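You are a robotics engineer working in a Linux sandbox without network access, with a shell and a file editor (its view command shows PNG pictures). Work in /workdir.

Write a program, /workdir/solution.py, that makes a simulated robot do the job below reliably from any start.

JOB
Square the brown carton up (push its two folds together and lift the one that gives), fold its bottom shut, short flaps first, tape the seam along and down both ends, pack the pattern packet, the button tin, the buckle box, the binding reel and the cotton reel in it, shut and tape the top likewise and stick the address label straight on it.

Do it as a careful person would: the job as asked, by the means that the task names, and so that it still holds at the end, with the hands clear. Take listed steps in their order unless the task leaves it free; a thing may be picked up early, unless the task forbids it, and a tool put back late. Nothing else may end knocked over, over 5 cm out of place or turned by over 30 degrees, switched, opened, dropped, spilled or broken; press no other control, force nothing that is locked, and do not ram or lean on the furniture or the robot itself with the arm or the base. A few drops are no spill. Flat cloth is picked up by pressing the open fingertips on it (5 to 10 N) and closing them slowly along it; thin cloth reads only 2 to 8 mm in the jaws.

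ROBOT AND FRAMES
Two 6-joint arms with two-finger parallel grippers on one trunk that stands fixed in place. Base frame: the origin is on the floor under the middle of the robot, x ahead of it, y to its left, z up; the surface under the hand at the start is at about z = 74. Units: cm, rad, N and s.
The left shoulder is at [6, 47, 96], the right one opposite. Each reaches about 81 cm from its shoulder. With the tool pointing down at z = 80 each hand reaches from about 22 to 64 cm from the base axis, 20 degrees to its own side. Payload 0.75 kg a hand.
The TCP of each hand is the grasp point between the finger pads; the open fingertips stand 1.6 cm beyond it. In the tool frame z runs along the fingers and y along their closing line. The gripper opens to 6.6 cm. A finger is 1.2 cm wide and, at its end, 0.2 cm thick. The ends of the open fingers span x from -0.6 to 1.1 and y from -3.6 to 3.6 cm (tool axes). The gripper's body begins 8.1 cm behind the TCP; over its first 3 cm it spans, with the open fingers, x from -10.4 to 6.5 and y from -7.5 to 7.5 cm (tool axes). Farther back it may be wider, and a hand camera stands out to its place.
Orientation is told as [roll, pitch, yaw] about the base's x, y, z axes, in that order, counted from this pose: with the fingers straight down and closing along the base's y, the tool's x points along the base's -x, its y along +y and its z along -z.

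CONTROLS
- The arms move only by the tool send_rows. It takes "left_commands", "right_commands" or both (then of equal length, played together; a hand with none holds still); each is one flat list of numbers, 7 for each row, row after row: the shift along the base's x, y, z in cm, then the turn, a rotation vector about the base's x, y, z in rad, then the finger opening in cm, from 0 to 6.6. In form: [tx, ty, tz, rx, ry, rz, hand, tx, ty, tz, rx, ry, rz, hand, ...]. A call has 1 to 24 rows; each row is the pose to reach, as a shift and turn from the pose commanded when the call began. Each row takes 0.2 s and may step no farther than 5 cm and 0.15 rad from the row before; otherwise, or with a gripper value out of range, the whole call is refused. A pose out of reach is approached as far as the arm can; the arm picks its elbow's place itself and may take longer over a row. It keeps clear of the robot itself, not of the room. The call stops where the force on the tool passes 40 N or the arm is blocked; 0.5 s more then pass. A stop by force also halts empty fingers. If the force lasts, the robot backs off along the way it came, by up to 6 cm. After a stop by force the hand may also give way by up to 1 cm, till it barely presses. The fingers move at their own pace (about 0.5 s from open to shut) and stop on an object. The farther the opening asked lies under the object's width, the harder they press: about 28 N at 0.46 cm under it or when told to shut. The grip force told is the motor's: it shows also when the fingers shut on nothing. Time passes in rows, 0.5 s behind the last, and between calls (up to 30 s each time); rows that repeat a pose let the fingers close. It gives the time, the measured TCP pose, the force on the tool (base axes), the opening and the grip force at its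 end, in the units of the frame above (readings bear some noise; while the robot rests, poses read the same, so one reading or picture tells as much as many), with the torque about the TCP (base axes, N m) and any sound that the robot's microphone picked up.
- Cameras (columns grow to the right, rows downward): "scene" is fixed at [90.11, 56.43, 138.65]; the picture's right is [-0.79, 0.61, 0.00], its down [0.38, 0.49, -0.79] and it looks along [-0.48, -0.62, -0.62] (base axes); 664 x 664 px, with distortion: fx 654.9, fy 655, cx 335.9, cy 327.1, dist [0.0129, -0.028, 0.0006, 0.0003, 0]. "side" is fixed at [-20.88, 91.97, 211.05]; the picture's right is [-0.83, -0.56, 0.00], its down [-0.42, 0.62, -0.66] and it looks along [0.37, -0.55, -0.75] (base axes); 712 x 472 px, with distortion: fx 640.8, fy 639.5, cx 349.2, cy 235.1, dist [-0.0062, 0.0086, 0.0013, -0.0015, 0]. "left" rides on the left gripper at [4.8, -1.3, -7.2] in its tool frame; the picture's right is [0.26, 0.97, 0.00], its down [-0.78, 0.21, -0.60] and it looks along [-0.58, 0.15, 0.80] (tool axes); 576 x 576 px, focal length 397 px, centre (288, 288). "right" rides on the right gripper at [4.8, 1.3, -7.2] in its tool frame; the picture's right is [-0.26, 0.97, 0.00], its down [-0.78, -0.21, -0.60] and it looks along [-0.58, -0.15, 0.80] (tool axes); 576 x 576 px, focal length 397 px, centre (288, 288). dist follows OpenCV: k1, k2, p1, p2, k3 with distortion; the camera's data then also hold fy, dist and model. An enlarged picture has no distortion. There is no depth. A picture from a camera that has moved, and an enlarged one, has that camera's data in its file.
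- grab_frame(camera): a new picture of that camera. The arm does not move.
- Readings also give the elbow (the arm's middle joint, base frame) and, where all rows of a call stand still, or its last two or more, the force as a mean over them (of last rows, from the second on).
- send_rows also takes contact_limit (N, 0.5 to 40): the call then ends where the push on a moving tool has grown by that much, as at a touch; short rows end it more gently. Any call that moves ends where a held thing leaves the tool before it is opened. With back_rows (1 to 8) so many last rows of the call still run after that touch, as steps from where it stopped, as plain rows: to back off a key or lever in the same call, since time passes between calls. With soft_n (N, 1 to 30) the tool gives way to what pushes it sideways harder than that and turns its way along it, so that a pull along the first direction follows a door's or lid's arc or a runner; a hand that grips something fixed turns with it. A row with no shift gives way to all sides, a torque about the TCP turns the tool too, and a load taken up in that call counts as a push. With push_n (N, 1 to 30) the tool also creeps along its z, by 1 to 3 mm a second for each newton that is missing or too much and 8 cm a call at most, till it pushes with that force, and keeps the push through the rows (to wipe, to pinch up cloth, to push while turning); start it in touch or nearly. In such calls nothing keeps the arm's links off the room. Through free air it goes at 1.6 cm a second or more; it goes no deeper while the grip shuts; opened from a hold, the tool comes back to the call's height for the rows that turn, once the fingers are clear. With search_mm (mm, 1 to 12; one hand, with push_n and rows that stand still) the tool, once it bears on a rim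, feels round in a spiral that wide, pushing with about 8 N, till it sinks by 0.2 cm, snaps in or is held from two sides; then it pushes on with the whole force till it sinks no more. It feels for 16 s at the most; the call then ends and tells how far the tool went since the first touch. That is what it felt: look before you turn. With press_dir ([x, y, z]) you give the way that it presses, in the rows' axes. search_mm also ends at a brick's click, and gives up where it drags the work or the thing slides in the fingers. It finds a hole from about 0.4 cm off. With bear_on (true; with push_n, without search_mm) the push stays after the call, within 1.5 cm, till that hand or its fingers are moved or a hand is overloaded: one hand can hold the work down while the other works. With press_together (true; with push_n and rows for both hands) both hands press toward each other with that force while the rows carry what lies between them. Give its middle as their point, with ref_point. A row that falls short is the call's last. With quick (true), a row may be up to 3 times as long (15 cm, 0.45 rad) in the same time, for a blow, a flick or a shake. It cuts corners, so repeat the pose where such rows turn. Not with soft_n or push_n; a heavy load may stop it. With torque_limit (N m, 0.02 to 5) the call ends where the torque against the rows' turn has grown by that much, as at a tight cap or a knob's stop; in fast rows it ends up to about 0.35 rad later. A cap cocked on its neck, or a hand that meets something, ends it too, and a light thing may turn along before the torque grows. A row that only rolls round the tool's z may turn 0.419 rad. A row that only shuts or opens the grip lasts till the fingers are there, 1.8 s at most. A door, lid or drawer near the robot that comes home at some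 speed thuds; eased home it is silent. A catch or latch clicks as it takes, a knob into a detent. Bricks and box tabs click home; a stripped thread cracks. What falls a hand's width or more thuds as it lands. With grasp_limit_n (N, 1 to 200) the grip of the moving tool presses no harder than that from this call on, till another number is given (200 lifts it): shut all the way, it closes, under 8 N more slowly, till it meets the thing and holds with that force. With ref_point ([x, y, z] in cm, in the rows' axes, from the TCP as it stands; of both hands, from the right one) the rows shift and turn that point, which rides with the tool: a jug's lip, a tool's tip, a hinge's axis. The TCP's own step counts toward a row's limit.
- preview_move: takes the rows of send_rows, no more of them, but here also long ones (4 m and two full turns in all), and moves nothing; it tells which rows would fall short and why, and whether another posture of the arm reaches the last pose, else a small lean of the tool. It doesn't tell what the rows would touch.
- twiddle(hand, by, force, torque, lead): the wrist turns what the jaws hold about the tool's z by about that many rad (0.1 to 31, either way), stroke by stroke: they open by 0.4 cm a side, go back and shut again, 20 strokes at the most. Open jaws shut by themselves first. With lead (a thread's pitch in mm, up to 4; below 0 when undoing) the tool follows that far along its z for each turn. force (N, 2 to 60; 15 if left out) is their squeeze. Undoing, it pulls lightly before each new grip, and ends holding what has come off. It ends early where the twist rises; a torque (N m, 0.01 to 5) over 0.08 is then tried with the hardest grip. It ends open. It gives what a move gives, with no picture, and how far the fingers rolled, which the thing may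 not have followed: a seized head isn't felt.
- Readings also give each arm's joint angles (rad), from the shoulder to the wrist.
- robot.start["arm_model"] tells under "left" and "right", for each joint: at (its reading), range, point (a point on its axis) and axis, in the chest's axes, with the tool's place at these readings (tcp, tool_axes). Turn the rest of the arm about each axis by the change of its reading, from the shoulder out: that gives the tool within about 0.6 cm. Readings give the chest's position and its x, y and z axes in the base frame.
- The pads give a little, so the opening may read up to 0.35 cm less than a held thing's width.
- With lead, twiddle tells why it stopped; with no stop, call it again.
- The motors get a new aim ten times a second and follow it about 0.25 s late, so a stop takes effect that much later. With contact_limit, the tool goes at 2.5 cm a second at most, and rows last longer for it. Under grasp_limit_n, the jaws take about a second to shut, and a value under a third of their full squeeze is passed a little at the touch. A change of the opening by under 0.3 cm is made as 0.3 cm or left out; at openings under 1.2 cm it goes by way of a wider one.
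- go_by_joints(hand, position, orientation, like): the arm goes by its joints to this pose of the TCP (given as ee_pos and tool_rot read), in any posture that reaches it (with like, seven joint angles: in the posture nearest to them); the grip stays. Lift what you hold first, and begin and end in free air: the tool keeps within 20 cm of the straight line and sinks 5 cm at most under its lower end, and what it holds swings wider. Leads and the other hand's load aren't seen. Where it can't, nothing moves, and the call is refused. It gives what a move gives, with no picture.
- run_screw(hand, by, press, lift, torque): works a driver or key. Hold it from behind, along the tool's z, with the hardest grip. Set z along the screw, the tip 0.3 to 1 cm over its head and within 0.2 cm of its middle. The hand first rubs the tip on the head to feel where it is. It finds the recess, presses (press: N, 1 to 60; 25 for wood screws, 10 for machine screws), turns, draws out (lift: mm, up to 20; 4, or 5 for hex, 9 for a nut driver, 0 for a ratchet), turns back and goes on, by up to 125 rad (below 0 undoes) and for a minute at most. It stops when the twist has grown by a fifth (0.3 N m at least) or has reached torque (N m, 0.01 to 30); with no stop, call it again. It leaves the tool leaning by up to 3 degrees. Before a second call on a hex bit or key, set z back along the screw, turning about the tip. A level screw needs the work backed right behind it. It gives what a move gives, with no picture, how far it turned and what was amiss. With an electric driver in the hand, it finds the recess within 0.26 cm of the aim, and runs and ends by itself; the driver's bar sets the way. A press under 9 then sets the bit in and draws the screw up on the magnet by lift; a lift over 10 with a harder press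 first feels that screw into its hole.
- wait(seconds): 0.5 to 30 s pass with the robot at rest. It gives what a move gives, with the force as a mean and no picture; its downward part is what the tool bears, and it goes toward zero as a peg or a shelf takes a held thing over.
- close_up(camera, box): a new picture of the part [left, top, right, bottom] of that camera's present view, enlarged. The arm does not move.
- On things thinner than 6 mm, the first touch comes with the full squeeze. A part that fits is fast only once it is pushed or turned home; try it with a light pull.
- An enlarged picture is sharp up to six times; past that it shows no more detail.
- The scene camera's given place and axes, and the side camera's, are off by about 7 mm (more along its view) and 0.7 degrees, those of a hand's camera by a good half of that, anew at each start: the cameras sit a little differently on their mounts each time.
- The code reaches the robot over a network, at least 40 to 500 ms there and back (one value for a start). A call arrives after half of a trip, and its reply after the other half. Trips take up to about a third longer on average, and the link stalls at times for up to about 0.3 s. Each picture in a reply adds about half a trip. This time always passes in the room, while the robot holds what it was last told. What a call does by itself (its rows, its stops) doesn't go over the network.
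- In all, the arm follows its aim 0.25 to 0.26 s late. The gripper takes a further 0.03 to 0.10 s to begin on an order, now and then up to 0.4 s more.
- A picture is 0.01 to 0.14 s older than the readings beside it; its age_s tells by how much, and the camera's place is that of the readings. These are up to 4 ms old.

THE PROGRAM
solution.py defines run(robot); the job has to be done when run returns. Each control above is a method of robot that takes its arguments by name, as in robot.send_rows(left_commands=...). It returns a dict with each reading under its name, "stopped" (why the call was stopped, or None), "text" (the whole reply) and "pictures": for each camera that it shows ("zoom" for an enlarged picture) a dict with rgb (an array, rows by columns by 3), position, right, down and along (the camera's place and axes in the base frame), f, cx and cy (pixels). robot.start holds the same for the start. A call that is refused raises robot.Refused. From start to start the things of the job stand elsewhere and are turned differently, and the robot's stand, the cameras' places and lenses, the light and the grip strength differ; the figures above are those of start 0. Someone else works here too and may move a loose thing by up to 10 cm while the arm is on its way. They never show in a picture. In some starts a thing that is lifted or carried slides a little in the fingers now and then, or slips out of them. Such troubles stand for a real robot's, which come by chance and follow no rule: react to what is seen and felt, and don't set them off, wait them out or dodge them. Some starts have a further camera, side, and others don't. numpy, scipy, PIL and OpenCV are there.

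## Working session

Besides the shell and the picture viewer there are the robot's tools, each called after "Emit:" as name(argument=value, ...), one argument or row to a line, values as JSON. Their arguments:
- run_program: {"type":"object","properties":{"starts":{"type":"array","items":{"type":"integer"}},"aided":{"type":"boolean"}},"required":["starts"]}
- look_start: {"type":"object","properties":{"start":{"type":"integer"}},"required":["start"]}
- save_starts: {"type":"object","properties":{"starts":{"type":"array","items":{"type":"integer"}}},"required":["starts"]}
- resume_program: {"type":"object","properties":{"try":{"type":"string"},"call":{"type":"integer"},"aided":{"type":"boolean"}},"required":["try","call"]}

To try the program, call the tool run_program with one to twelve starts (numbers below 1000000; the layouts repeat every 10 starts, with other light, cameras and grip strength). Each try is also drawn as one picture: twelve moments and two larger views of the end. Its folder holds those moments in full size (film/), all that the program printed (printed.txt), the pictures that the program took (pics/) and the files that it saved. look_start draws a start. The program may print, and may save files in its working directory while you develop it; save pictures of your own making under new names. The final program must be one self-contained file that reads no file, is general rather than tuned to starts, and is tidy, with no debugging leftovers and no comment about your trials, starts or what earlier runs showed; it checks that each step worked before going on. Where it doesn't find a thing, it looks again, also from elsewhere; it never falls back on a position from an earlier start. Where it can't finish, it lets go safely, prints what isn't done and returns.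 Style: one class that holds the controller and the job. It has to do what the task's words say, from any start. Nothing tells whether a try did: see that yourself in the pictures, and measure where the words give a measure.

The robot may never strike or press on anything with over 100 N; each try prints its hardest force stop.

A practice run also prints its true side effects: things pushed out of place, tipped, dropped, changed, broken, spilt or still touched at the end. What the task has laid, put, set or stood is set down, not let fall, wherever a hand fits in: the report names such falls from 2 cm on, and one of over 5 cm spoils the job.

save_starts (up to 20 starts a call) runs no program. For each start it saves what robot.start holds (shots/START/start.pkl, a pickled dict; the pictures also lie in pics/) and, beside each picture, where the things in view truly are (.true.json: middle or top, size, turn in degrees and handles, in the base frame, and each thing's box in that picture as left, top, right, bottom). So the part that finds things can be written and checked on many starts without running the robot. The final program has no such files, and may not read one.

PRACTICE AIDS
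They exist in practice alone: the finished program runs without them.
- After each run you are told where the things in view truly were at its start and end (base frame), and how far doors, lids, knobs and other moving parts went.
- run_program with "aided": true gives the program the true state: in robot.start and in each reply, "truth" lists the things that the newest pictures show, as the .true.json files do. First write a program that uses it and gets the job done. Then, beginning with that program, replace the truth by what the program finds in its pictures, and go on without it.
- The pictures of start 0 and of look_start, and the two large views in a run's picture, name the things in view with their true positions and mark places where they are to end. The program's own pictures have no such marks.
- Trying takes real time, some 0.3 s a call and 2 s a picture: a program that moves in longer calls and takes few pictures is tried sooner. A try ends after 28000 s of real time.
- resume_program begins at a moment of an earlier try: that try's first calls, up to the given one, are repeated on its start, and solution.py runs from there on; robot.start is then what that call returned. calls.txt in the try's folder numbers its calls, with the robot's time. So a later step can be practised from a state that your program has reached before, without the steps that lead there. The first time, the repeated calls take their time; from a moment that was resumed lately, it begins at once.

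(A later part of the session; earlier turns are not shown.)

```bash
cd /workdir; cat src/20_look.py src/30_square.py
```

```text
    # ---------------------------------------------------------------- looking

    def seen(self, camera, picture):
        """A picture as a view from its camera's given place; a hand camera's is told in tool axes."""
        rgb, f, centre = picture["rgb"], picture["f"], vec(picture["cx"], picture["cy"])
        if "dist" in picture:
            lens = [np.array([[f, 0, centre[0]], [0, fy, centre[1]], [0, 0, 1]]) for fy in (picture["fy"], f)]
            rgb = cv2.undistort(rgb, lens[0], vec(*picture["dist"]), None, lens[1])
        light, red, yellow, self.white[camera] = tones(rgb, self.white.get(camera))
        axes = Rotation.from_matrix(np.transpose([picture["right"], picture["down"], picture["along"]])).as_matrix()
        view = SimpleNamespace(origin=vec(*picture["position"]), axes=axes, f=f, centre=centre, light=light, red=red, yellow=yellow)
        if camera in HANDS:
            view.joints = self.joints(camera) - self.offset[camera]
            if camera in self.lens:
                view.origin, view.axes = self.lens[camera].origin, self.lens[camera].axes
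            else:
                R = Rotation.from_euler("xyz", self.reply[camera + "_tool_rot"]).as_matrix() @ np.diag([-1.0, 1.0, -1.0])
                view.origin, view.axes = (view.origin - self.reply[camera + "_ee_pos"]) @ R, R.T @ axes
        return view

    def snap(self, camera, target=None, reach=20):
        """A new view; a fixed camera's is enlarged to what lies within reach of a target."""
        if camera in HANDS or target is None:
            return self.seen(camera, self.robot.grab_frame(camera=camera)["pictures"][camera])
        lens = self.lens[camera]
        half = min(reach * lens.f / np.linalg.norm(target - lens.origin), min(lens.size) / 2 - 1)
        middle = np.clip(project(lens, target), half, vec(*lens.size) - half)
        box = [int(x) for x in (*(middle - half), *(middle + half))]
        return self.seen(camera, self.robot.close_up(camera=camera, box=box)["pictures"]["zoom"])

    def view(self, camera, target=None, reach=20):
        """A new view from the camera's true place; what the hands hide is NaN."""
        view, solids = moved(self.snap(camera, target, reach), self.mount[camera]), []
        if camera in HANDS:
            view = carried(view, *self.pose(camera))
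        for hand in HANDS:
            p, R = self.pose(hand)
            body = [part.reshape(-1, 3) for part in np.split(OUTLINE.reshape(2, -1, 3), [4, 8, 13], axis=1)[1:] if hand != camera]
            solids += [p + part @ R.T for part in body + fingers(self.reply[hand + "_finger_gap"], 7)]
        hidden = grown(covered(view, solids), 9 if camera in HANDS else 4)
        view.light[hidden] = view.red[hidden] = view.yellow[hidden] = np.nan
        return view

    def outlooks(self, hand, target, near=24, far=42):
        """Poses within easy reach from which a hand's camera has a target in sight above the fingers, the nearest first."""
        lens, chance, poses = self.lens[hand], np.random.default_rng(0), []
        for _ in range(900):
            along = turn(heading(chance.uniform(0, 360)), chance.uniform(0, 42)) @ -UP
            right = unit(np.cross(heading(chance.uniform(0, 360)), along))
            R = turn(right, -chance.uniform(10, 22)) @ np.transpose([right, np.cross(along, right), along]) @ lens.axes.T
            p = target - along * chance.uniform(near, far) - R @ lens.origin
            q = postures(hand, p, R)[0]
            if stretch(hand, p, R) < 58 and room(q) > 0.25 and q[4] > 0.45 and abs(q[3]) < 1.3 and not self.headroom(hand, p, R):
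                poses.append((np.abs(q - self.planned[hand]).sum(), q))
        return [q for _, q in sorted(poses, key=lambda pose: pose[0])]

    @staticmethod
    def varied(postures, count):
        """The first of some postures, and those that differ most from the ones taken before."""
        taken = postures[:1]
        while 0 < len(taken) < count:
            taken.append(max(postures, key=lambda q: min(np.linalg.norm((q - other) * (3, 3, 3, 1.5, 1.5, 0.7)) for other in taken)))
        return taken

    def park(self, *hands):
        """Take hands up and aside, out of the way and out of the fixed cameras' sight."""
        self.swing(**{h: (vec(32, -MIRROR[h] * 52, 108), tool_axes(-UP, heading(90))) for h in hands})

    def find(self, sought, hand, around, reach=35):
        """Roughly where a thing lies and how it is turned, from the fixed cameras and, failing those, from a hand's."""
        views = [self.view(camera, around, reach) for camera in self.fixed]
        for tries, q in enumerate(self.varied(self.outlooks(hand, around, 30, 45), 5) + [None]):
            place, shown = search(views, sought, around, reach)
            self.note(f"search {sought.name} {place} {shown:.2f}")
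            if shown > max(0.4 - 0.1 * tries, 0.15):
                return place
            if q is not None:
                self.swing(**{hand: forward(hand, q)})
                views.append(self.view(hand))
        raise RuntimeError(f"the {sought.name} is not to be seen")

    def close_in(self, sought, hand, place, approach, cameras=()):
        """Bring a hand up to a thing until its camera shows the thing just where it is expected; gives x, y, yaw and height."""
        height = sought.shape.__defaults__
        for _ in range(6):
            approach(*place[:3])
            around = vec(*place[:2], sought.height)
            views = [self.view(camera, around) for camera in (hand, *cameras)]
            x, against, length = match(views, sought.masks, sought.shape, [[*place[:3], *height]], [3, 3, 15, 0.3], (1.2, 4, 12))
            if against > 0.25 or length < 6:
                self.park(hand)
                place = self.find(sought, hand, around, 25)
            elif np.linalg.norm((x - [*place[:3], 0]) * (1, 1, 0.1, 0)) > 2:
                place = x
            else:
                return x
        raise RuntimeError(f"the {sought.name} cannot be made out from close by")

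    def still_there(self, sought, hand, place, cameras=()):
        """Whether a thing still lies where it was seen, now that the hand is about to take it."""
        views = [self.view(camera, vec(*place[:2], sought.height)) for camera in (hand, *cameras)]
        x, against, length = match(views, sought.masks, sought.shape, [place], [1, 1, 5, 0.2], (1.2,))
        return against < 0.3 and length > 3 and np.linalg.norm(x[:2] - place[:2]) < 1.1

    def calibrate(self):
        """From many views of the flat carton, learn the errors of both arms and of all cameras, and where the table is free."""
        for _ in range(3):
            self.park(*HANDS)
            carton = self.find(FLAT_CARTON, "left", vec(42, 0, TABLE))
            middle, series = vec(*carton[:2], TABLE) - heading(carton[2]) * WIDE / 2, {}
            before = {camera: self.snap(camera, middle, 26) for camera in self.fixed}
            for hand in HANDS:
                series[hand] = []
                for q in sorted(self.varied(self.outlooks(hand, middle, 27), 7), key=lambda q: q[5]):
                    self.swing(**{hand: (*forward(hand, q), OPEN)})
                    series[hand].append(self.snap(hand))
                self.park(hand)
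            carton, errors, against = arm_errors(series, carton)
            mounts = {camera: camera_error([before[camera], self.snap(camera, middle, 26)], lying(*carton)) for camera in self.fixed}
            self.note(f"calibrated {carton} {against:.3f} {errors['left'][:6]} {errors['right'][:6]} {vec(*(100 * m[1] for m in mounts.values()))}")
            if against < 0.06 and min(doubt for _, doubt in mounts.values()) < 0.1:
                break
        else:
            raise RuntimeError("the views of the flat carton do not agree")
        self.fixed = [camera for camera in self.fixed if mounts[camera][1] < 0.1]
        self.mount.update({camera: mounts[camera][0] for camera in self.fixed})
        maps = []
        for hand in HANDS:
            self.offset[hand], self.mount[hand] = np.radians(errors[hand][:6]), errors[hand][6:]
            self.adopt(hand)
            for view in series[hand]:
                view = carried(moved(view, self.mount[hand]), *forward(hand, view.joints + self.offset[hand]))
                maps.append(overhead(view, (view.light > 0.6) | card_masks(view)[0], TABLE + 0.5))
        free = (np.nansum(maps, axis=0) > 0.35 * np.isfinite(maps).sum(axis=0)) | (GRID[..., 0] < 32)
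        free = cleaned(~cleaned(~free), 6)
        self.free = (distances(~free) - distances(free)) * STEP
        self.rim, self.along = vec(*carton[:2], TABLE), heading(carton[2])

    def clearance(self, points):
        """How far places on the table are from what lies on it beside the carton."""
        return mapped(self.free, points) - STEP / 2

    def locate(self, shape, guesses, spread, hands=(), reach=22):
        """Fit a shape of the carton to new pictures; the hands named go and look too if those leave a doubt."""
        middle = np.mean(shape(*guesses[0]), axis=(0, 1))
        views = [self.view(camera, middle, reach) for camera in self.fixed]
        looks = [(hand, q) for hand in hands for q in self.varied(self.outlooks(hand, middle, 34, 46), 2)]
        for hand, q in looks + [(None, None)]:
            x, against, length = match(views, card_masks, shape, guesses, spread, (2.5, 6, 14))
            if against < 0.1 and length > 25:
                return x
            if hand:
                self.swing(**{hand: forward(hand, q)})
                views.append(self.view(hand))
                self.park(hand)
        raise RuntimeError("the carton is not as it should be")

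    def sight(self, flaps=None, hands=(), slack=2.0):
        """Look where the standing carton is now; its upper flaps are about as told: far, left, near, right."""
        guess = [*self.rim[:2], azimuth(self.along), self.shear, *(self.flaps if flaps is None else flaps)]
        x = self.locate(standing(self.rim[2]), [guess], [slack, slack, 4 * slack, 5 * slack, 10, 10, 10, 10], hands)
        self.place(vec(*x[:2], self.rim[2]), x[2], x[3], x[4:])

    def place(self, rim, yaw, shear, flaps):
        """Keep in mind where the carton stands, and keep the hands' ways clear of it."""
        self.rim, self.along, self.shear, self.flaps = rim, heading(yaw), shear, vec(*flaps)
        lean = np.maximum(-sind(self.flaps), 0).reshape(2, 2).max(axis=0) * FLAP
        self.blocks["carton"] = (rim, self.along, LONG / 2 + lean[1] + abs(cosd(shear)) * WIDE / 2, WIDE / 2 + lean[0],
                                 rim[2] + FLAP * cosd(self.flaps).max())

    # ---------------------------------------------------------------- squaring the carton

    @staticmethod
    def leaning(inward, lean, cube_inward=True):
        """Tool axes: fingers down, their tips leaning toward `inward`, closing across that direction."""
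        z = inward * sind(lean) - UP * cosd(lean)
        return tool_axes(z, np.cross(inward, UP) * (1 if cube_inward else -1))

    def sight_flat(self, hands=HANDS):
        """Look where the flat carton lies now: x, y and yaw."""
        place = self.locate(lying, [[*self.rim[:2], azimuth(self.along)]], [4, 4, 10], hands, 30)
        self.rim, self.along = vec(*place[:2], TABLE), heading(place[2])
        return place

    def crowding(self, place):
        """How badly the flat carton lies at a place: near the boards or the gun's roll, or with a long lever on an arm."""
        def beside(*spots):
            """Points given by how far they are along the carton and to either side of its middle line."""
            return vec(*place[:2], TABLE) + np.array([(a, side * b, 0) for a, b in spots for side in (-1, 1)]) @ turn(UP, place[2]).T

        left, right = LONG / 2, -LONG / 2 - WIDE
        edges = self.clearance(beside(*((a, b) for a in (left, right) for b in (4, 8, 12.5))))
        tips = self.clearance(beside((left + 2.3, 2.8), (right - 2.5, 2.8)))
        roll = np.linalg.norm(beside((right - 6.1, 1.5), (right - 6.1, 4.5))[:, :2] - self.gun[:2] - (turn(UP, self.gun[2]) @ ROLL)[:2], axis=1)
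        levers = vec(*((place[:2] - SHOULDER[h][:2]) @ heading(place[2] - 90)[:2] for h in HANDS))
        return sum(weight * (np.maximum(lack, 0) ** 2).sum() for weight, lack in (
            (4, 0.8 - edges), (1.2, 1.4 - tips), (1.5, ROLL_RADIUS + 1.3 - roll.min()), (0.06, levers - 39), (0.03, 28 - levers), (0.4, 38 - place[0])))

    def make_room(self):
        """Slide the flat carton to where a hand fits in beside each fold and both arms can push well."""
        self.gun = self.find(TAPE_GUN, "right", vec(42, -36, TABLE))
        steps = np.array([(x, y, 3 * yaw) for x in (-0.4, 0, 0.4) for y in (-0.4, 0, 0.4) for yaw in (-0.4, 0, 0.4)])
        for tries in range(3, -1, -1):
            place = better = self.sight_flat()
            while self.crowding(nearby := min(better + steps, key=lambda x: self.crowding(x) + 0.01 * np.abs(x - better).sum())) < self.crowding(better) - 0.03:
                better = nearby
            self.note(f"gaps {place} {self.crowding(place):.1f} -> {better} {self.crowding(better):.1f} gun {self.gun}")
            if self.crowding(place) - self.crowding(better) < 1 or not tries:
                return
            self.drag(place, place + (better - place) * 1.2)
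            self.rim, self.along = vec(*better[:2], TABLE), heading(better[2])

    def drag(self, start, end):
        """Slide the flat carton from one place to another with the fingertips of both hands on top of it."""
        def touch(place, height, press=0.0, pull=0.0):
            hands = []
            for a, side in ((7, 1), (-21, -1)):
                spot, first, last = (vec(*x[:2], TABLE + height) + heading(x[2]) * a for x in (place, start, end))
                force = (last - first) / (np.linalg.norm(last - first) + 0.5) * pull - UP * press
                hands.append((*at_tip(spot, self.leaning(-heading(place[2]) * side, 15), -EDGE), OPEN, force))
            return hands

        self.swing(**{h: goal[:3] for h, goal in zip(HANDS, touch(start, 7))})
        self.both([touch(start, 1.3)], 1.5)
        self.both([touch(start, 1, 6)] + [touch(start + (end - start) * f, 1, 6, 3) for f in (0.2, 0.4, 0.6, 0.8, 1)], 1.0)
        self.both([touch(end, 1.3), touch(end, 9)])
        self.park(*HANDS)

    def both(self, holds, step=4.0):
        return self.follow(step, left=[h[0] for h in holds], right=[h[1] for h in holds])

    def square_up(self, over=139):
        """Push the folds together, lift the right one and bend the tube past square."""
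        def hold(angle, tilt, force, back=0.0):
            """Both hands with the carton opened by `angle` and its left corner raised by `tilt` about the edge on the table."""
            shift = -left * np.interp(angle, [40, 90], [0, drift]) - UP * np.interp(angle, [40, 90], [0, 0.6])
            a = near + shift + LONG * (left * (cosd(tilt) - 1) + UP * sind(tilt)) + left * back
            b = far + shift + WIDE * (left * (1 - cosd(angle - tilt)) + UP * (sind(angle - tilt) - sind(2))) - left * back
            along = unit(b - a) * force
            return ((*at_tip(a, self.leaning(-left, max(22, angle - tilt - 37)), EDGE), SPREAD, along - UP * 2 * (angle < 15 and force > 0)),
                    (*at_tip(b, self.leaning(left, np.interp(angle, [2, 8, 90, 150], [16, 23, 30, 40])), EDGE), SPREAD, -along))

        def apart():
            return np.linalg.norm(self.tips("left", EDGE) - self.tips("right", EDGE))

        fold, left = self.rim + self.along * LONG / 2, self.along
        drift = np.clip(fold[1] - 19, np.clip(4 - self.clearance(fold + np.outer(range(-12, 13, 4), np.cross(left, UP))).min(), -4, 0), 11)
        stop, lifter = self.leaning(-left, 22), self.leaning(left, 16)
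        near, far = fold + left * 1.9, fold - left * (LONG + WIDE + 2.1)
        self.swing(left=(*at_tip(near + UP * 9, stop, -EDGE), SPREAD), right=(*at_tip(far + UP * 9, lifter, -EDGE), SPREAD))
        if np.linalg.norm(self.sight_flat(())[:2] - (fold - left * LONG / 2)[:2]) > 1:
            return
        self.move(left=at_tip(near + UP * 2, stop, -EDGE), right=at_tip(far + UP * 2, lifter, -EDGE))
        self.settle(*HANDS)
        self.land(left=at_tip(near, stop, -EDGE), right=at_tip(far, lifter, -EDGE))
        table = {h: self.tips(h, -EDGE)[2] for h in HANDS}
        self.note(f"landed {table['left']:.2f} {table['right']:.2f} {self.reply['left_wrist_force'][2]} {self.reply['right_wrist_force'][2]}")
        # The carton only gives if the fingertips' leading edges meet the folds just where their two layers join.
        for hover in ((0.05, 0.48), (0.1, 0.62), (0.0, 0.35)):
            for _ in range(2):
                self.move(**{h: self.shifted(h, UP * (table[h] + dz - self.tips(h, -EDGE)[2])) for h, dz in zip(HANDS, hover)})
            self.move(0.6, right=self.shifted("right", left * (apart() - LONG - WIDE + 1.0)))
            near, far, flat = self.tips("left", EDGE), self.tips("right", EDGE), apart()
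            self.both([hold(a, 0, f) for a, f in [(2, 8), (3, 14), (5, 16), (8, 18), (11, 20), (14, 21), (17, 21), (20, 18), (23, 16), (26, 14)]], 1.5)
            self.note(f"lifted {near[2] - table['left']:.2f} {far[2] - table['right']:.2f} {flat:.2f} {apart():.2f}")
            closer = flat - apart()
            if closer > 0.55:
                break
            self.both([hold(14, 0, 14), hold(5, 0, 12), hold(2, 0, 6), hold(2, 0, 0), hold(2, 0, 0, 0.7)], 1.5)
        if not 0.55 < closer < 3:
            for h in HANDS:
                self.adopt(h)
            self.move(**{h: self.shifted(h, UP * 8) for h in HANDS})
            return
        self.both([hold(a, 0, np.interp(a, [17, 38], [20, 5])) for a in range(29, 42, 3)] + [hold(a, (a - 42) * 0.66, 3) for a in range(46, 96, 5)])
        self.both([hold(a, (a - 42) * 0.66, 3) for a in np.linspace(96, over, 13)])
        self.note("over", fold - left * 22 + UP * 8)
        self.both([hold(a, t, 0) for a, t in zip(np.linspace(over, 92, 12), np.linspace((over - 42) * 0.66, 22, 12))])
        p, R = self.aim["right"]
        self.both([(hold(92, t, 0)[0], (p - left * out + UP * out / 2, R)) for t, out in ((20, 2), (17, 5), (14, 8))])
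        self.follow(1.0, left=[self.shifted("left", left * 3), self.shifted("left", left * 5 + UP * 3)])
        self.note("free", fold - left * 22 + UP * 8)

    def square(self):
        """Open the flat carton into a tube and stand that on its top flaps."""
        for _ in range(4):
            self.make_room()
            self.square_up()
            opened = (self.tips("left") - self.rim) @ self.along - LONG / 2 - 4
            self.park(*HANDS)
            guesses = [[*(self.rim + self.along * shift)[:2], azimuth(self.along), shear] for shift, shear in ((opened, 75), (0, 30), (0, 2))]
            x, y, yaw, shear = self.locate(lying, guesses, [4, 4, 10, 15], HANDS, 28)
            self.rim, self.along = vec(x, y, TABLE), heading(yaw)
            if shear > 12:
                break
        if shear < 50:
            raise RuntimeError("the carton does not stay open")
        # The tube shifts to the left as its flaps are folded, and must not meet a board then.
        swept = block(heading(100) * 2.5, turn(UP, 100), (LONG + 6, WIDE, 0))
        place = max((vec(39.5, -y, TABLE) for y in range(9)), key=lambda p: min(self.clearance(p + swept).min(), 1))
        self.stand_up(self.rim, self.along, shear, place, 100)
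        self.sight(hands=HANDS, slack=3)

    def stand_up(self, base, along, angle, place, yaw):
        """Pinch the upper bottom flap of the lying tube and raise it until the tube stands on its top flaps."""
        axis, slant = np.cross(along, UP), UP * sind(angle) - along * cosd(angle)
        centre, hinge = base + slant * WIDE / 2, base + slant * WIDE + UP * CARD * 1.5 - axis * HIGH / 2
        lever = UP * (WIDE + CARD) - axis * (HIGH + FLAP)

        def pinch(hinge, R, gap, back=0.0):
            z = R @ (axis * cosd(20) - along * sind(20))
            return hinge - R @ axis * 5.0 - z * back, tool_axes(z, R @ UP), gap

        self.blocks["carton"] = (centre, along, 13.5, 12.6, TABLE + 15.5)
        R = turn(along, 20)
        self.swing(left=pinch(hinge - UP * 0.8, R, OPEN, 7))
        self.move(2, left=pinch(hinge - UP * 0.8, R, OPEN))
        self.follow(left=[pinch(hinge + UP * dz, R, gap) for dz, gap in ((0, 5), (1, 3), (2, 0), (3, 0))])
        self.note("pinched", centre)
        path = []
        for f in np.linspace(0, 1, 15):
            R = turn(UP, (yaw - azimuth(along)) * f) @ turn(along, 20 + 70 * f)
            spot = hinge + (place + heading(yaw - 90) * WIDE / 2 - hinge) * f
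            spot[2] = TABLE + (R @ lever)[2] + np.interp(f, [0, 0.8, 1], [2.5, 2.5, 1.6])
            path.append(pinch(spot, R, 0))
        self.follow(left=path)
        self.note("up", place + UP * 14)
        self.grip("left", 5)
        self.move(left=self.shifted("left", UP * 5 + heading(yaw) * 3 - heading(yaw - 90) * 2))
        self.place(place + UP * (FLAP + HIGH + 0.1), yaw, 180 - angle + 8, [0] * 4)
        self.park("left")
```

```bash
cd /workdir; cat src/40_turn.py src/60_flip.py src/70_pack.py
```

```text
    # ---------------------------------------------------------------- flaps

    @staticmethod
    def endwise(hand, out, lean, aside=0.0):
        """Tool axes: closing line along `out`, the hand leaning back toward `out` and by `aside` toward its camera."""
        camera = np.cross(out, UP) * MIRROR[hand]
        return tool_axes(-UP - out * np.tan(np.radians(lean)) - camera * np.tan(np.radians(aside)), -out * MIRROR[hand])

    def near_hinge(self):
        """The middle of the crease of the long flap on the robot's side."""
        return self.rim + heading(azimuth(self.along) + 180 - self.shear) * WIDE / 2

    def anchor(self, hand):
        """Pinch the long flap on the robot's side."""
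        own, roll = -self.along * MIRROR[hand], turn(self.along, self.flaps[2])
        hinge = self.near_hinge() + np.cross(UP, self.along) * CARD / 2
        R = roll @ tool_axes(-UP * cosd(25) - own * sind(25), np.cross(own, UP))
        spot = hinge + roll @ UP * 4.8 + own * 1.5
        self.swing(**{hand: (spot + roll @ UP * 5, R, OPEN)})
        self.move(2, **{hand: (spot, R)})
        self.grip(hand, 0)
        self.note(f"anchor gap {self.reply[hand + '_finger_gap']}")

    def fold_short(self, hand):
        """Fold in the short flap on a hand's side, starting next to the corner that is held; False if it jams."""
        out = -self.along * MIRROR[hand]
        side = np.cross(UP, out) * MIRROR[hand]
        corner = self.near_hinge() + out * LONG / 2 + np.cross(self.along, UP) * WIDE / 2 - UP * 0.4

        def push(angle, clear=0.0, force=4.0):
            along, normal = UP * cosd(angle) - out * sind(angle), out * cosd(angle) + UP * sind(angle)
            R = self.endwise(hand, out, 28, np.interp(angle, [35, 90], [-12, 8]))
            spot = corner + side * np.interp(angle, [35, 80], [-5.8, 1.5]) + along * np.interp(angle, [30, 90], [6.2, 5.5])
            return (*at_tip(spot + normal * (CARD + clear), R), 0, -normal * force)

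        self.swing(**{hand: push(0, 5, 0)[:3]})
        self.move(**{hand: push(0, 3, 0)})
        self.settle(hand)
        self.follow(1.5, **{hand: [push(0, 0, 0)] + [push(a) for a in (0, 10, 20, 30)]})
        self.note("30", corner)
        self.follow(1.5, **{hand: [push(a) for a in range(40, 91, 10)]})
        self.note("90", corner)
        folded = self.follow(1.5, **{hand: [push(a, 0, 6) for a in np.linspace(100, 135, 6)]})
        self.note("over", corner)
        self.follow(2, **{hand: [push(a, 0, 0) for a in (120, 100, 80, 60)] + [push(60, 9, 0)]})
        self.note("let", corner)
        return folded

    def fold_shorts(self):
        """Fold in both short flaps at once."""
        def push(angle, clear=0.0, force=0.0):
            return [self.on_flap(rim + out * LONG / 2 - UP * 0.4, out, angle, self.endwise(hand, out, 28), np.interp(angle, [30, 90], [6.2, 5.5]),
                                 clear, force=force) for hand, out in zip(HANDS, (along, -along))]

        rim, along = self.rim, self.along
        self.swing(**{h: goal[:3] for h, goal in zip(HANDS, push(0, 4))})
        self.both([push(0)] + [push(a, 0, 4) for a in range(0, 91, 10)], 1.5)
        self.note("90", rim)
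        self.both([push(a, 0, 6) for a in np.linspace(100, 130, 4)], 1.5)
        self.note("over", rim)
        self.both([push(a) for a in (120, 100, 80, 60)] + [push(60, 7)], 2)
        self.note("let", rim)

    def draw_round(self, place, yaw):
        """Slide the carton to a place and a direction by the flap that the right hand pinches."""
        (p, R), centre, along = self.aim["right"], self.rim, self.along
        turns = [(f, turn(UP, (yaw - azimuth(along)) * f)) for f in np.linspace(0, 1, 10)]
        self.follow(2, right=[(centre + (place - centre) * vec(f, f, 0) + T @ (p - centre) + UP * 0.2, T @ R) for f, T in turns])
        self.grip("right", 3.2)
        self.move(right=self.shifted("right", self.aim["right"][1][:, 2] * -7))
        self.place(vec(*place[:2], centre[2]), yaw, self.shear, self.flaps)

    def on_flap(self, hinge, out, angle, R, radius, clear=0.0, gap=0.0, force=0.0):
        """Fingertips on the outer face of a flap that is folded in by `angle`."""
        along, normal = UP * cosd(angle) - out * sind(angle), out * cosd(angle) + UP * sind(angle)
        return (*at_tip(hinge + along * radius + normal * (CARD + clear), R), gap, -normal * force)

    def fold_long(self, splay=0.0):
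        """Hold the short flaps flat and fold the long ones over them; the left hand stays on those, a finger on each."""
        rim, along, across = self.rim, self.along, np.cross(self.along, UP)
        hinge = rim + across * (WIDE + CARD) / 2 + along * 7.5
        seam = along

        def astride(angle, radius, gap, down=0.0, out=0.0, lever=0.0):
            roll = turn(seam, -angle)
            R = roll @ tool_axes(-seam * sind(48) - UP * cosd(48), np.cross(seam, UP))
            return (*at_tip(hinge + seam * out + roll @ UP * radius + across * lever * sind(splay), R), gap, -UP * down)

        def press(height, force=0.0):
            R = tool_axes(along * sind(34) - UP * cosd(34), -across)
            return (*at_tip(rim - along * 6.5 - across * 2.5 + UP * height, R), 0, -UP * force)

        def near(angle, clear=0.0, force=0.0):
            R = turn(along, -10) @ tool_axes(along * sind(33) - UP * cosd(33), -across)
            return self.on_flap(rim - across * WIDE / 2 + along * 0.5, -across, angle, R, np.interp(angle, [50, 90], [6, 5.3]), clear, force=force)

        def far(angle, clear=0.0, force=0.0):
            R = turn(UP, 12) @ tool_axes(-along * sind(40) - UP * cosd(40), across)
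            return self.on_flap(rim + across * WIDE / 2 + along * 6.7, across, angle, R, np.interp(angle, [50, 90], [6, 5.3]), clear, force=force)

        self.swing(right=press(8)[:3], left=astride(0, 7, OPEN, 0, 7, 7)[:3])
        self.move(2, right=press(4), left=astride(0, 4, OPEN, 0, 0, 5.5))
        self.follow(1.2, right=[press(4), press(3), press(-0.3, 5)], left=[astride(0, 4, 3.2, 0, 0, 4), astride(0, 3, 3.2, 0, 0, 1.5), astride(0, 0, 3.2, 6)])
        self.follow(1.5, left=[astride(a, a / 27, 3.2, 6) for a in (11, 22, 33)] + [astride(33, 1.6, gap, 4) for gap in (1.5, 0, 0)]
                    + [astride(a, 1.6, 0, 4) for a in (41, 49)])
        self.note("49", rim, 18)
        self.follow(right=[press(3), press(8.5)])
        self.sight([49, 85, -splay, 85])
        rim, along, across = self.rim, self.along, np.cross(self.along, UP)
        p, R, gap, _ = near(-splay, 3)
        self.follow(right=[(p + UP * 3, R, gap), (p, R), near(-splay)])
        more = 0.0
        for angles in ((0, 10, 20), (30, 40, 50), (62, 76, 90)):
            forces = [np.interp(a, [0, 15, 90], [3, 6, 10]) + more for a in angles]
            self.follow(1.2, right=[near(a, 0, f) for a, f in zip(angles, forces)],
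                        left=[(*astride(49, 1.6, 0)[:3], -UP * 4 - across * f * cosd(a)) for a, f in zip(angles, forces)])
            more = np.clip(more + 1.5 * (self.pose("left")[0] - self.aim["left"][0] + self.aim["right"][0] - self.pose("right")[0]) @ across, 0, 6)
            self.note(f"near {more:.1f}", rim, 18)
        self.follow(1.5, left=[astride(46, 2, 0), astride(33, 2, 0), astride(33, 2.5, 2), astride(30, 5, 2, 0, 7)])
        self.note("off", rim, 18)
        p, R, gap, _ = far(10, 3)
        self.follow(left=[(p + along * 7 + UP * 2, R, 0), (p, R)])
        angles = (15, 30, 45, 60, 75, 90)
        forces = np.interp(angles, [15, 45, 90], [1, 5, 11])
        self.follow(1.2, left=[far(a, 0, f) for a, f in zip(angles, forces)],
                    right=[(*near(90)[:3], -UP * 14 + across * f * cosd(a) / 2) for a, f in zip(angles, forces)])
        self.note("far90", rim, 18)
        p, R, _, force = far(90, 0, 11)
        tip = p + R[:, 2] * TIP
        self.follow(1.0, left=[(*at_tip(tip, turn(along, roll) @ R, 0, gap / 2), gap, force * more)
                               for roll, gap, more in ((14, 0, 1), (14, 1.5, 1), (14, 3, 1), (14, 4.6, 1), (7, 4.6, 1.1), (0, 4.6, 1.3))])
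        self.move(right=self.shifted("right", UP * 6 - along * 6 - across * 6))
        self.place(rim, azimuth(along), self.shear, [90] * 4)
        self.note("held", rim, 18)
        self.sight(hands=["right"])
        if self.flaps.min() < 70:
            raise RuntimeError("the flaps are not shut")

    def fold_bottom(self):
        """Fold the short flaps one by one while the other hand holds the tube, then the long ones."""
        for hand, other, flap in (("right", "left", 3), ("left", "right", 1)):
            self.anchor(other)
            self.sight()
            for _ in range(3):
                folded = self.fold_short(hand)
                self.park(hand)
                self.flaps[flap], self.shear = 66 if folded else 30, 92
                self.sight(hands=[hand])
                if folded and self.flaps[flap] > 35:
                    break
            else:
                raise RuntimeError("a short flap does not stay folded")
            if other == "left":
                self.grip(other, 4)
                self.move(left=self.shifted(other, UP * 6 + self.along * 12))
                self.sight(hands=[hand])
        self.draw_round(vec(39, -5, 0), 146)
        self.sight(hands=["left"])
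        self.fold_long()

    # ---------------------------------------------------------------- turning the carton over

    def turn_over(self, place=(38, -2), yaw=90):
        """Clamp two opposite corner edges in the open jaws and roll the carton half a turn about that diagonal."""
        centre, along, side = self.rim, self.along, np.cross(self.along, UP)
        corner = along * (LONG / 2 + CARD) + side * (WIDE / 2 + CARD)
        start, end = vec(*centre[:2], TABLE + 10.3), vec(*place[:2], TABLE + 7.6)
        high = vec(40, -4, TABLE + 20)
        swivel = (117 - azimuth(corner), yaw + azimuth(along) - 2 * azimuth(corner))

        def hug(middle, twist, roll, force=0.0, clear=0.0):
            B, hands = turn(UP, twist) @ turn(corner, roll), []
            for sign, tilt, aside in ((1, 25, -12), (-1, 40, 8)):
                out = turn(UP, aside) @ unit(along + side) * sign
                R = B @ tool_axes(-out * cosd(tilt * cosd(roll)) - UP * sind(tilt * cosd(roll)), np.cross(out, UP) * -sign)
                spot = corner * sign - turn(UP, 2 * aside) @ unit(along + side) * sign * OPEN / 2 + out * clear
                hands.append((*at_tip(middle + B @ spot, R), OPEN, B @ unit(corner) * -sign * force))
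            return hands

        left, right = hug(start + UP * 12, 0, 0, 0, 8)
        self.swing(right=right[:3])
        self.rewind("left", *left[:2], 1)
        self.both([hug(start, 0, 0, 0, 6)])
        self.settle(*HANDS)
        self.note("before", centre)
        self.both([hug(start, 0, 0, 0, 0), hug(start, 0, 0, 6), hug(start, 0, 0, 12)], 1.0)
        self.note("hug", centre)
        self.both([hug(start + (high - start) * f + UP * 2 * (f < 0.3), swivel[0] * f, 0, 12) for f in (0, 0.5, 1)], 2.0)
        self.note("up", high)
        self.both([hug(high, swivel[0], roll, 12) for roll in np.arange(7.5, 181, 7.5)])
        self.both([hug(high + (end + UP * 2 - high) * f, np.interp(f, [0, 1], swivel), 180, 12) for f in (0.3, 0.6, 1)], 2.5)
        self.note("low", end)
        self.both([hug(end - UP * 0.5, swivel[1], 180, 12), hug(end - UP * 0.5, swivel[1], 180, 0), hug(end + UP, swivel[1], 180, 0, 4)], 0.8)
        self.both([hug(end + UP * 12, swivel[1], 180, 0, 4.5)])
        self.note("down", end)
        self.place(vec(*place, TABLE + HIGH + 0.2), yaw, 90, [0] * 4)
        self.park(*HANDS)
        self.sight(hands=HANDS, slack=3)

    # ---------------------------------------------------------------- packing

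    def spread(self):
        """Bend both long flaps outward, so that a hand gets in between them."""
        def push(angle, clear=0.0, force=0.0, rise=0.0):
            hands = []
            for hand in HANDS:
                out, own = np.cross(along, UP) * MIRROR[hand], -along * MIRROR[hand]
                R = tool_axes(-UP * cosd(28) - own * sind(28), np.cross(own, UP))
                hands.append(self.on_flap(rim + out * WIDE / 2 + own / 2 + UP * rise, -out, angle, R, 5.3, clear, force=force))
            return hands

        rim, along = self.rim, self.along
        left, right = push(0, 1.8, 0, 5)
        self.swing(left=(left[0] + UP * 2 + along * 4, left[1], 0), right=(right[0] + UP * 2 - along * 4, right[1], 0))
        self.both([(left, right), push(0, 1.8)])
        self.both([push(a, 0, np.interp(a, [0, 15, 90], [0, 5, 10])) for a in (0, 10, 20, 30, 38, 45)], 1.2)
        self.both([push(35), push(20), push(5, 1), push(5, 1, 0, 6)], 2)
        self.move(**{h: self.shifted(h, UP * 4 - along * MIRROR[h] * 10) for h in HANDS})
        self.place(rim, azimuth(along), self.shear, [-SPLAY, 0] * 2)
        self.note("spread", rim)

    def put_in(self, name):
        """Take one of the goods from above and set it down at its place in the carton; False if it doesn't get there."""
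        def putting():
            """The thing's place in the carton, the fingertips' place from there, and the tool's axes."""
            R = tool_axes(-UP * cosd(good.lean) - self.along * sind(good.lean), np.cross(self.along, UP))
            return (vec(*self.rim[:2], TABLE + 2 * CARD + good.level) + self.along * good.place,
                    self.along * good.grip + UP * max(1.5, good.size[2] - 0.8) + R[:, 2] * 0.7, R)

        def taking(x, y, yaw, support=BOARD, free=np.full(GRID.shape[:2], 9.0)):
            """Of the ways to grip the thing, the one that is easy to reach and keeps the hand clear; far off, the hand leans out."""
            def pose(T):
                tips, R = vec(x, y, support) + T @ hold, T @ R_put
                lean = np.clip(2.8 * (stretch("left", *at_tip(tips, R)) - 56), 0, 15)
                return at_tip(tips, turn(np.cross(tips - SHOULDER["left"], UP), lean) @ R)

            def effort(pose):
                q, tips = postures("left", *pose)[0], pose[0] + np.outer((-1, 1), pose[1] @ vec(0, 3.6, 0))
                return (np.abs(q - easy).sum() + 3 * max(stretch("left", *pose) - 55, 0) + 20 * max(0.45 - q[4], 0.2 - room(q), 0)
                        + 5 * (self.headroom("left", *pose, 4, 0) > 0) + 5 * max(1.8 - mapped(free, tips).min(), 0))

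            yaws = np.arange(0, 360, 15) if good.mark else (yaw, yaw + 180)
            return min((pose(turn(UP, a - azimuth(self.along))) for a in yaws), key=effort)

        def approach(x, y, yaw):
            R = taking(x, y, yaw)[1]
            self.swing(left=(vec(x, y, sought.height) - R @ vec(-2, 0, 11), R, OPEN))

        def held():
            return -0.7 < self.reply["left_finger_gap"] - good.size[1] < 0.3

        good = GOODS[name]
        sought = Sought(name, *map(colour_masks, good.colours), good_shape(good), BOARD + good.size[2], [0] if good.mark else range(0, 180, 10))
        self.sight(hands=["right"])
        spot, hold, R_put = putting()
        easy = postures("left", *at_tip(spot + hold, R_put))[0]
        place = self.close_in(sought, "left", self.find(sought, "left", vec(48, 38, TABLE)), approach)
        view = self.view("left")
        others = overhead(view, np.any([colour_masks(colour)(view)[0] for colour in ("pale", "yellow", "green", "blue")], axis=0), BOARD + 2.2) > 0.5
        free = distances(others & (np.linalg.norm(GRID - place[:2], axis=2) > good.size[0] / 2 + 0.8)) * STEP
        p, R = taken = taking(*place[:3], BOARD if place[3] > BOARD - 0.5 else TABLE, free)
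        self.note(f"fingers free {mapped(free, p + np.outer((-1, 1), R @ vec(0, 3.6, 0)))}")
        self.swing(left=(p + UP * 8, R))
        self.move(2.5, left=(p + UP * 3, R))
        self.settle("left", within=0.15)
        if self.still_there(sought, "left", place) and self.move(1.0, left=(p, R)) and self.pose("left")[0][2] < p[2] + 0.7:
            self.grip("left", 0)
        self.note(f"{name} gap {self.reply['left_finger_gap']} {self.reply['left_finger_force']}", p, 14, ["left"])
        rise = UP * (HIGH + FLAP + 2 - good.level)
        p, R = at_tip(spot + hold, R_put)
        self.load["left"] = [(block(spot + UP * good.size[2] / 2, turn(UP, azimuth(self.along)), good.size) - p) @ R]
        over = held() and self.move(2, left=(taken[0] + UP * 8, taken[1])) and self.swing(left=(p + rise, R))
        if over and self.follow(1.5, left=[(p + UP * 6, R), (p + UP * 3, R)]):
            self.settle("left")
            self.move(0.7, left=(p - UP * 0.1, R))
        self.note(f"put gap {self.reply['left_finger_gap']}", spot + UP * 10, 18, ["left"])
        down = over and held() and np.linalg.norm(self.pose("left")[0] - p) < 1.5
        if over and not down and self.move(2, left=(p + rise, R)) and held():
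            self.swing(left=(taken[0] + UP * 8, taken[1]))
            self.move(1.0, left=taken)
        self.grip("left", min(good.size[1] + 1.4, OPEN) if down else OPEN)
        del self.load["left"]
        self.move(2, left=self.shifted("left", rise if down else UP * 6))
        return down

    def pack(self):
        self.spread()
        for name in GOODS:
            for _ in range(8):
                self.park(*HANDS)
                if self.put_in(name):
                    break
            else:
                raise RuntimeError(f"the {name} does not get into the carton")
        self.park(*HANDS)

    def shut_top(self):
        self.sight([-SPLAY, 0] * 2, hands=HANDS)
        for _ in range(3):
            self.fold_shorts()
            self.park(*HANDS)
            self.sight([-SPLAY, 66] * 2, hands=HANDS)
            if self.flaps[1::2].min() > 35:
                break
        else:
            raise RuntimeError("the short flaps do not stay folded")
        self.anchor("right")
        self.draw_round(vec(39, -5, 0), 146)
        self.sight([-SPLAY, 66] * 2, hands=["left"])
        self.fold_long(SPLAY)
```

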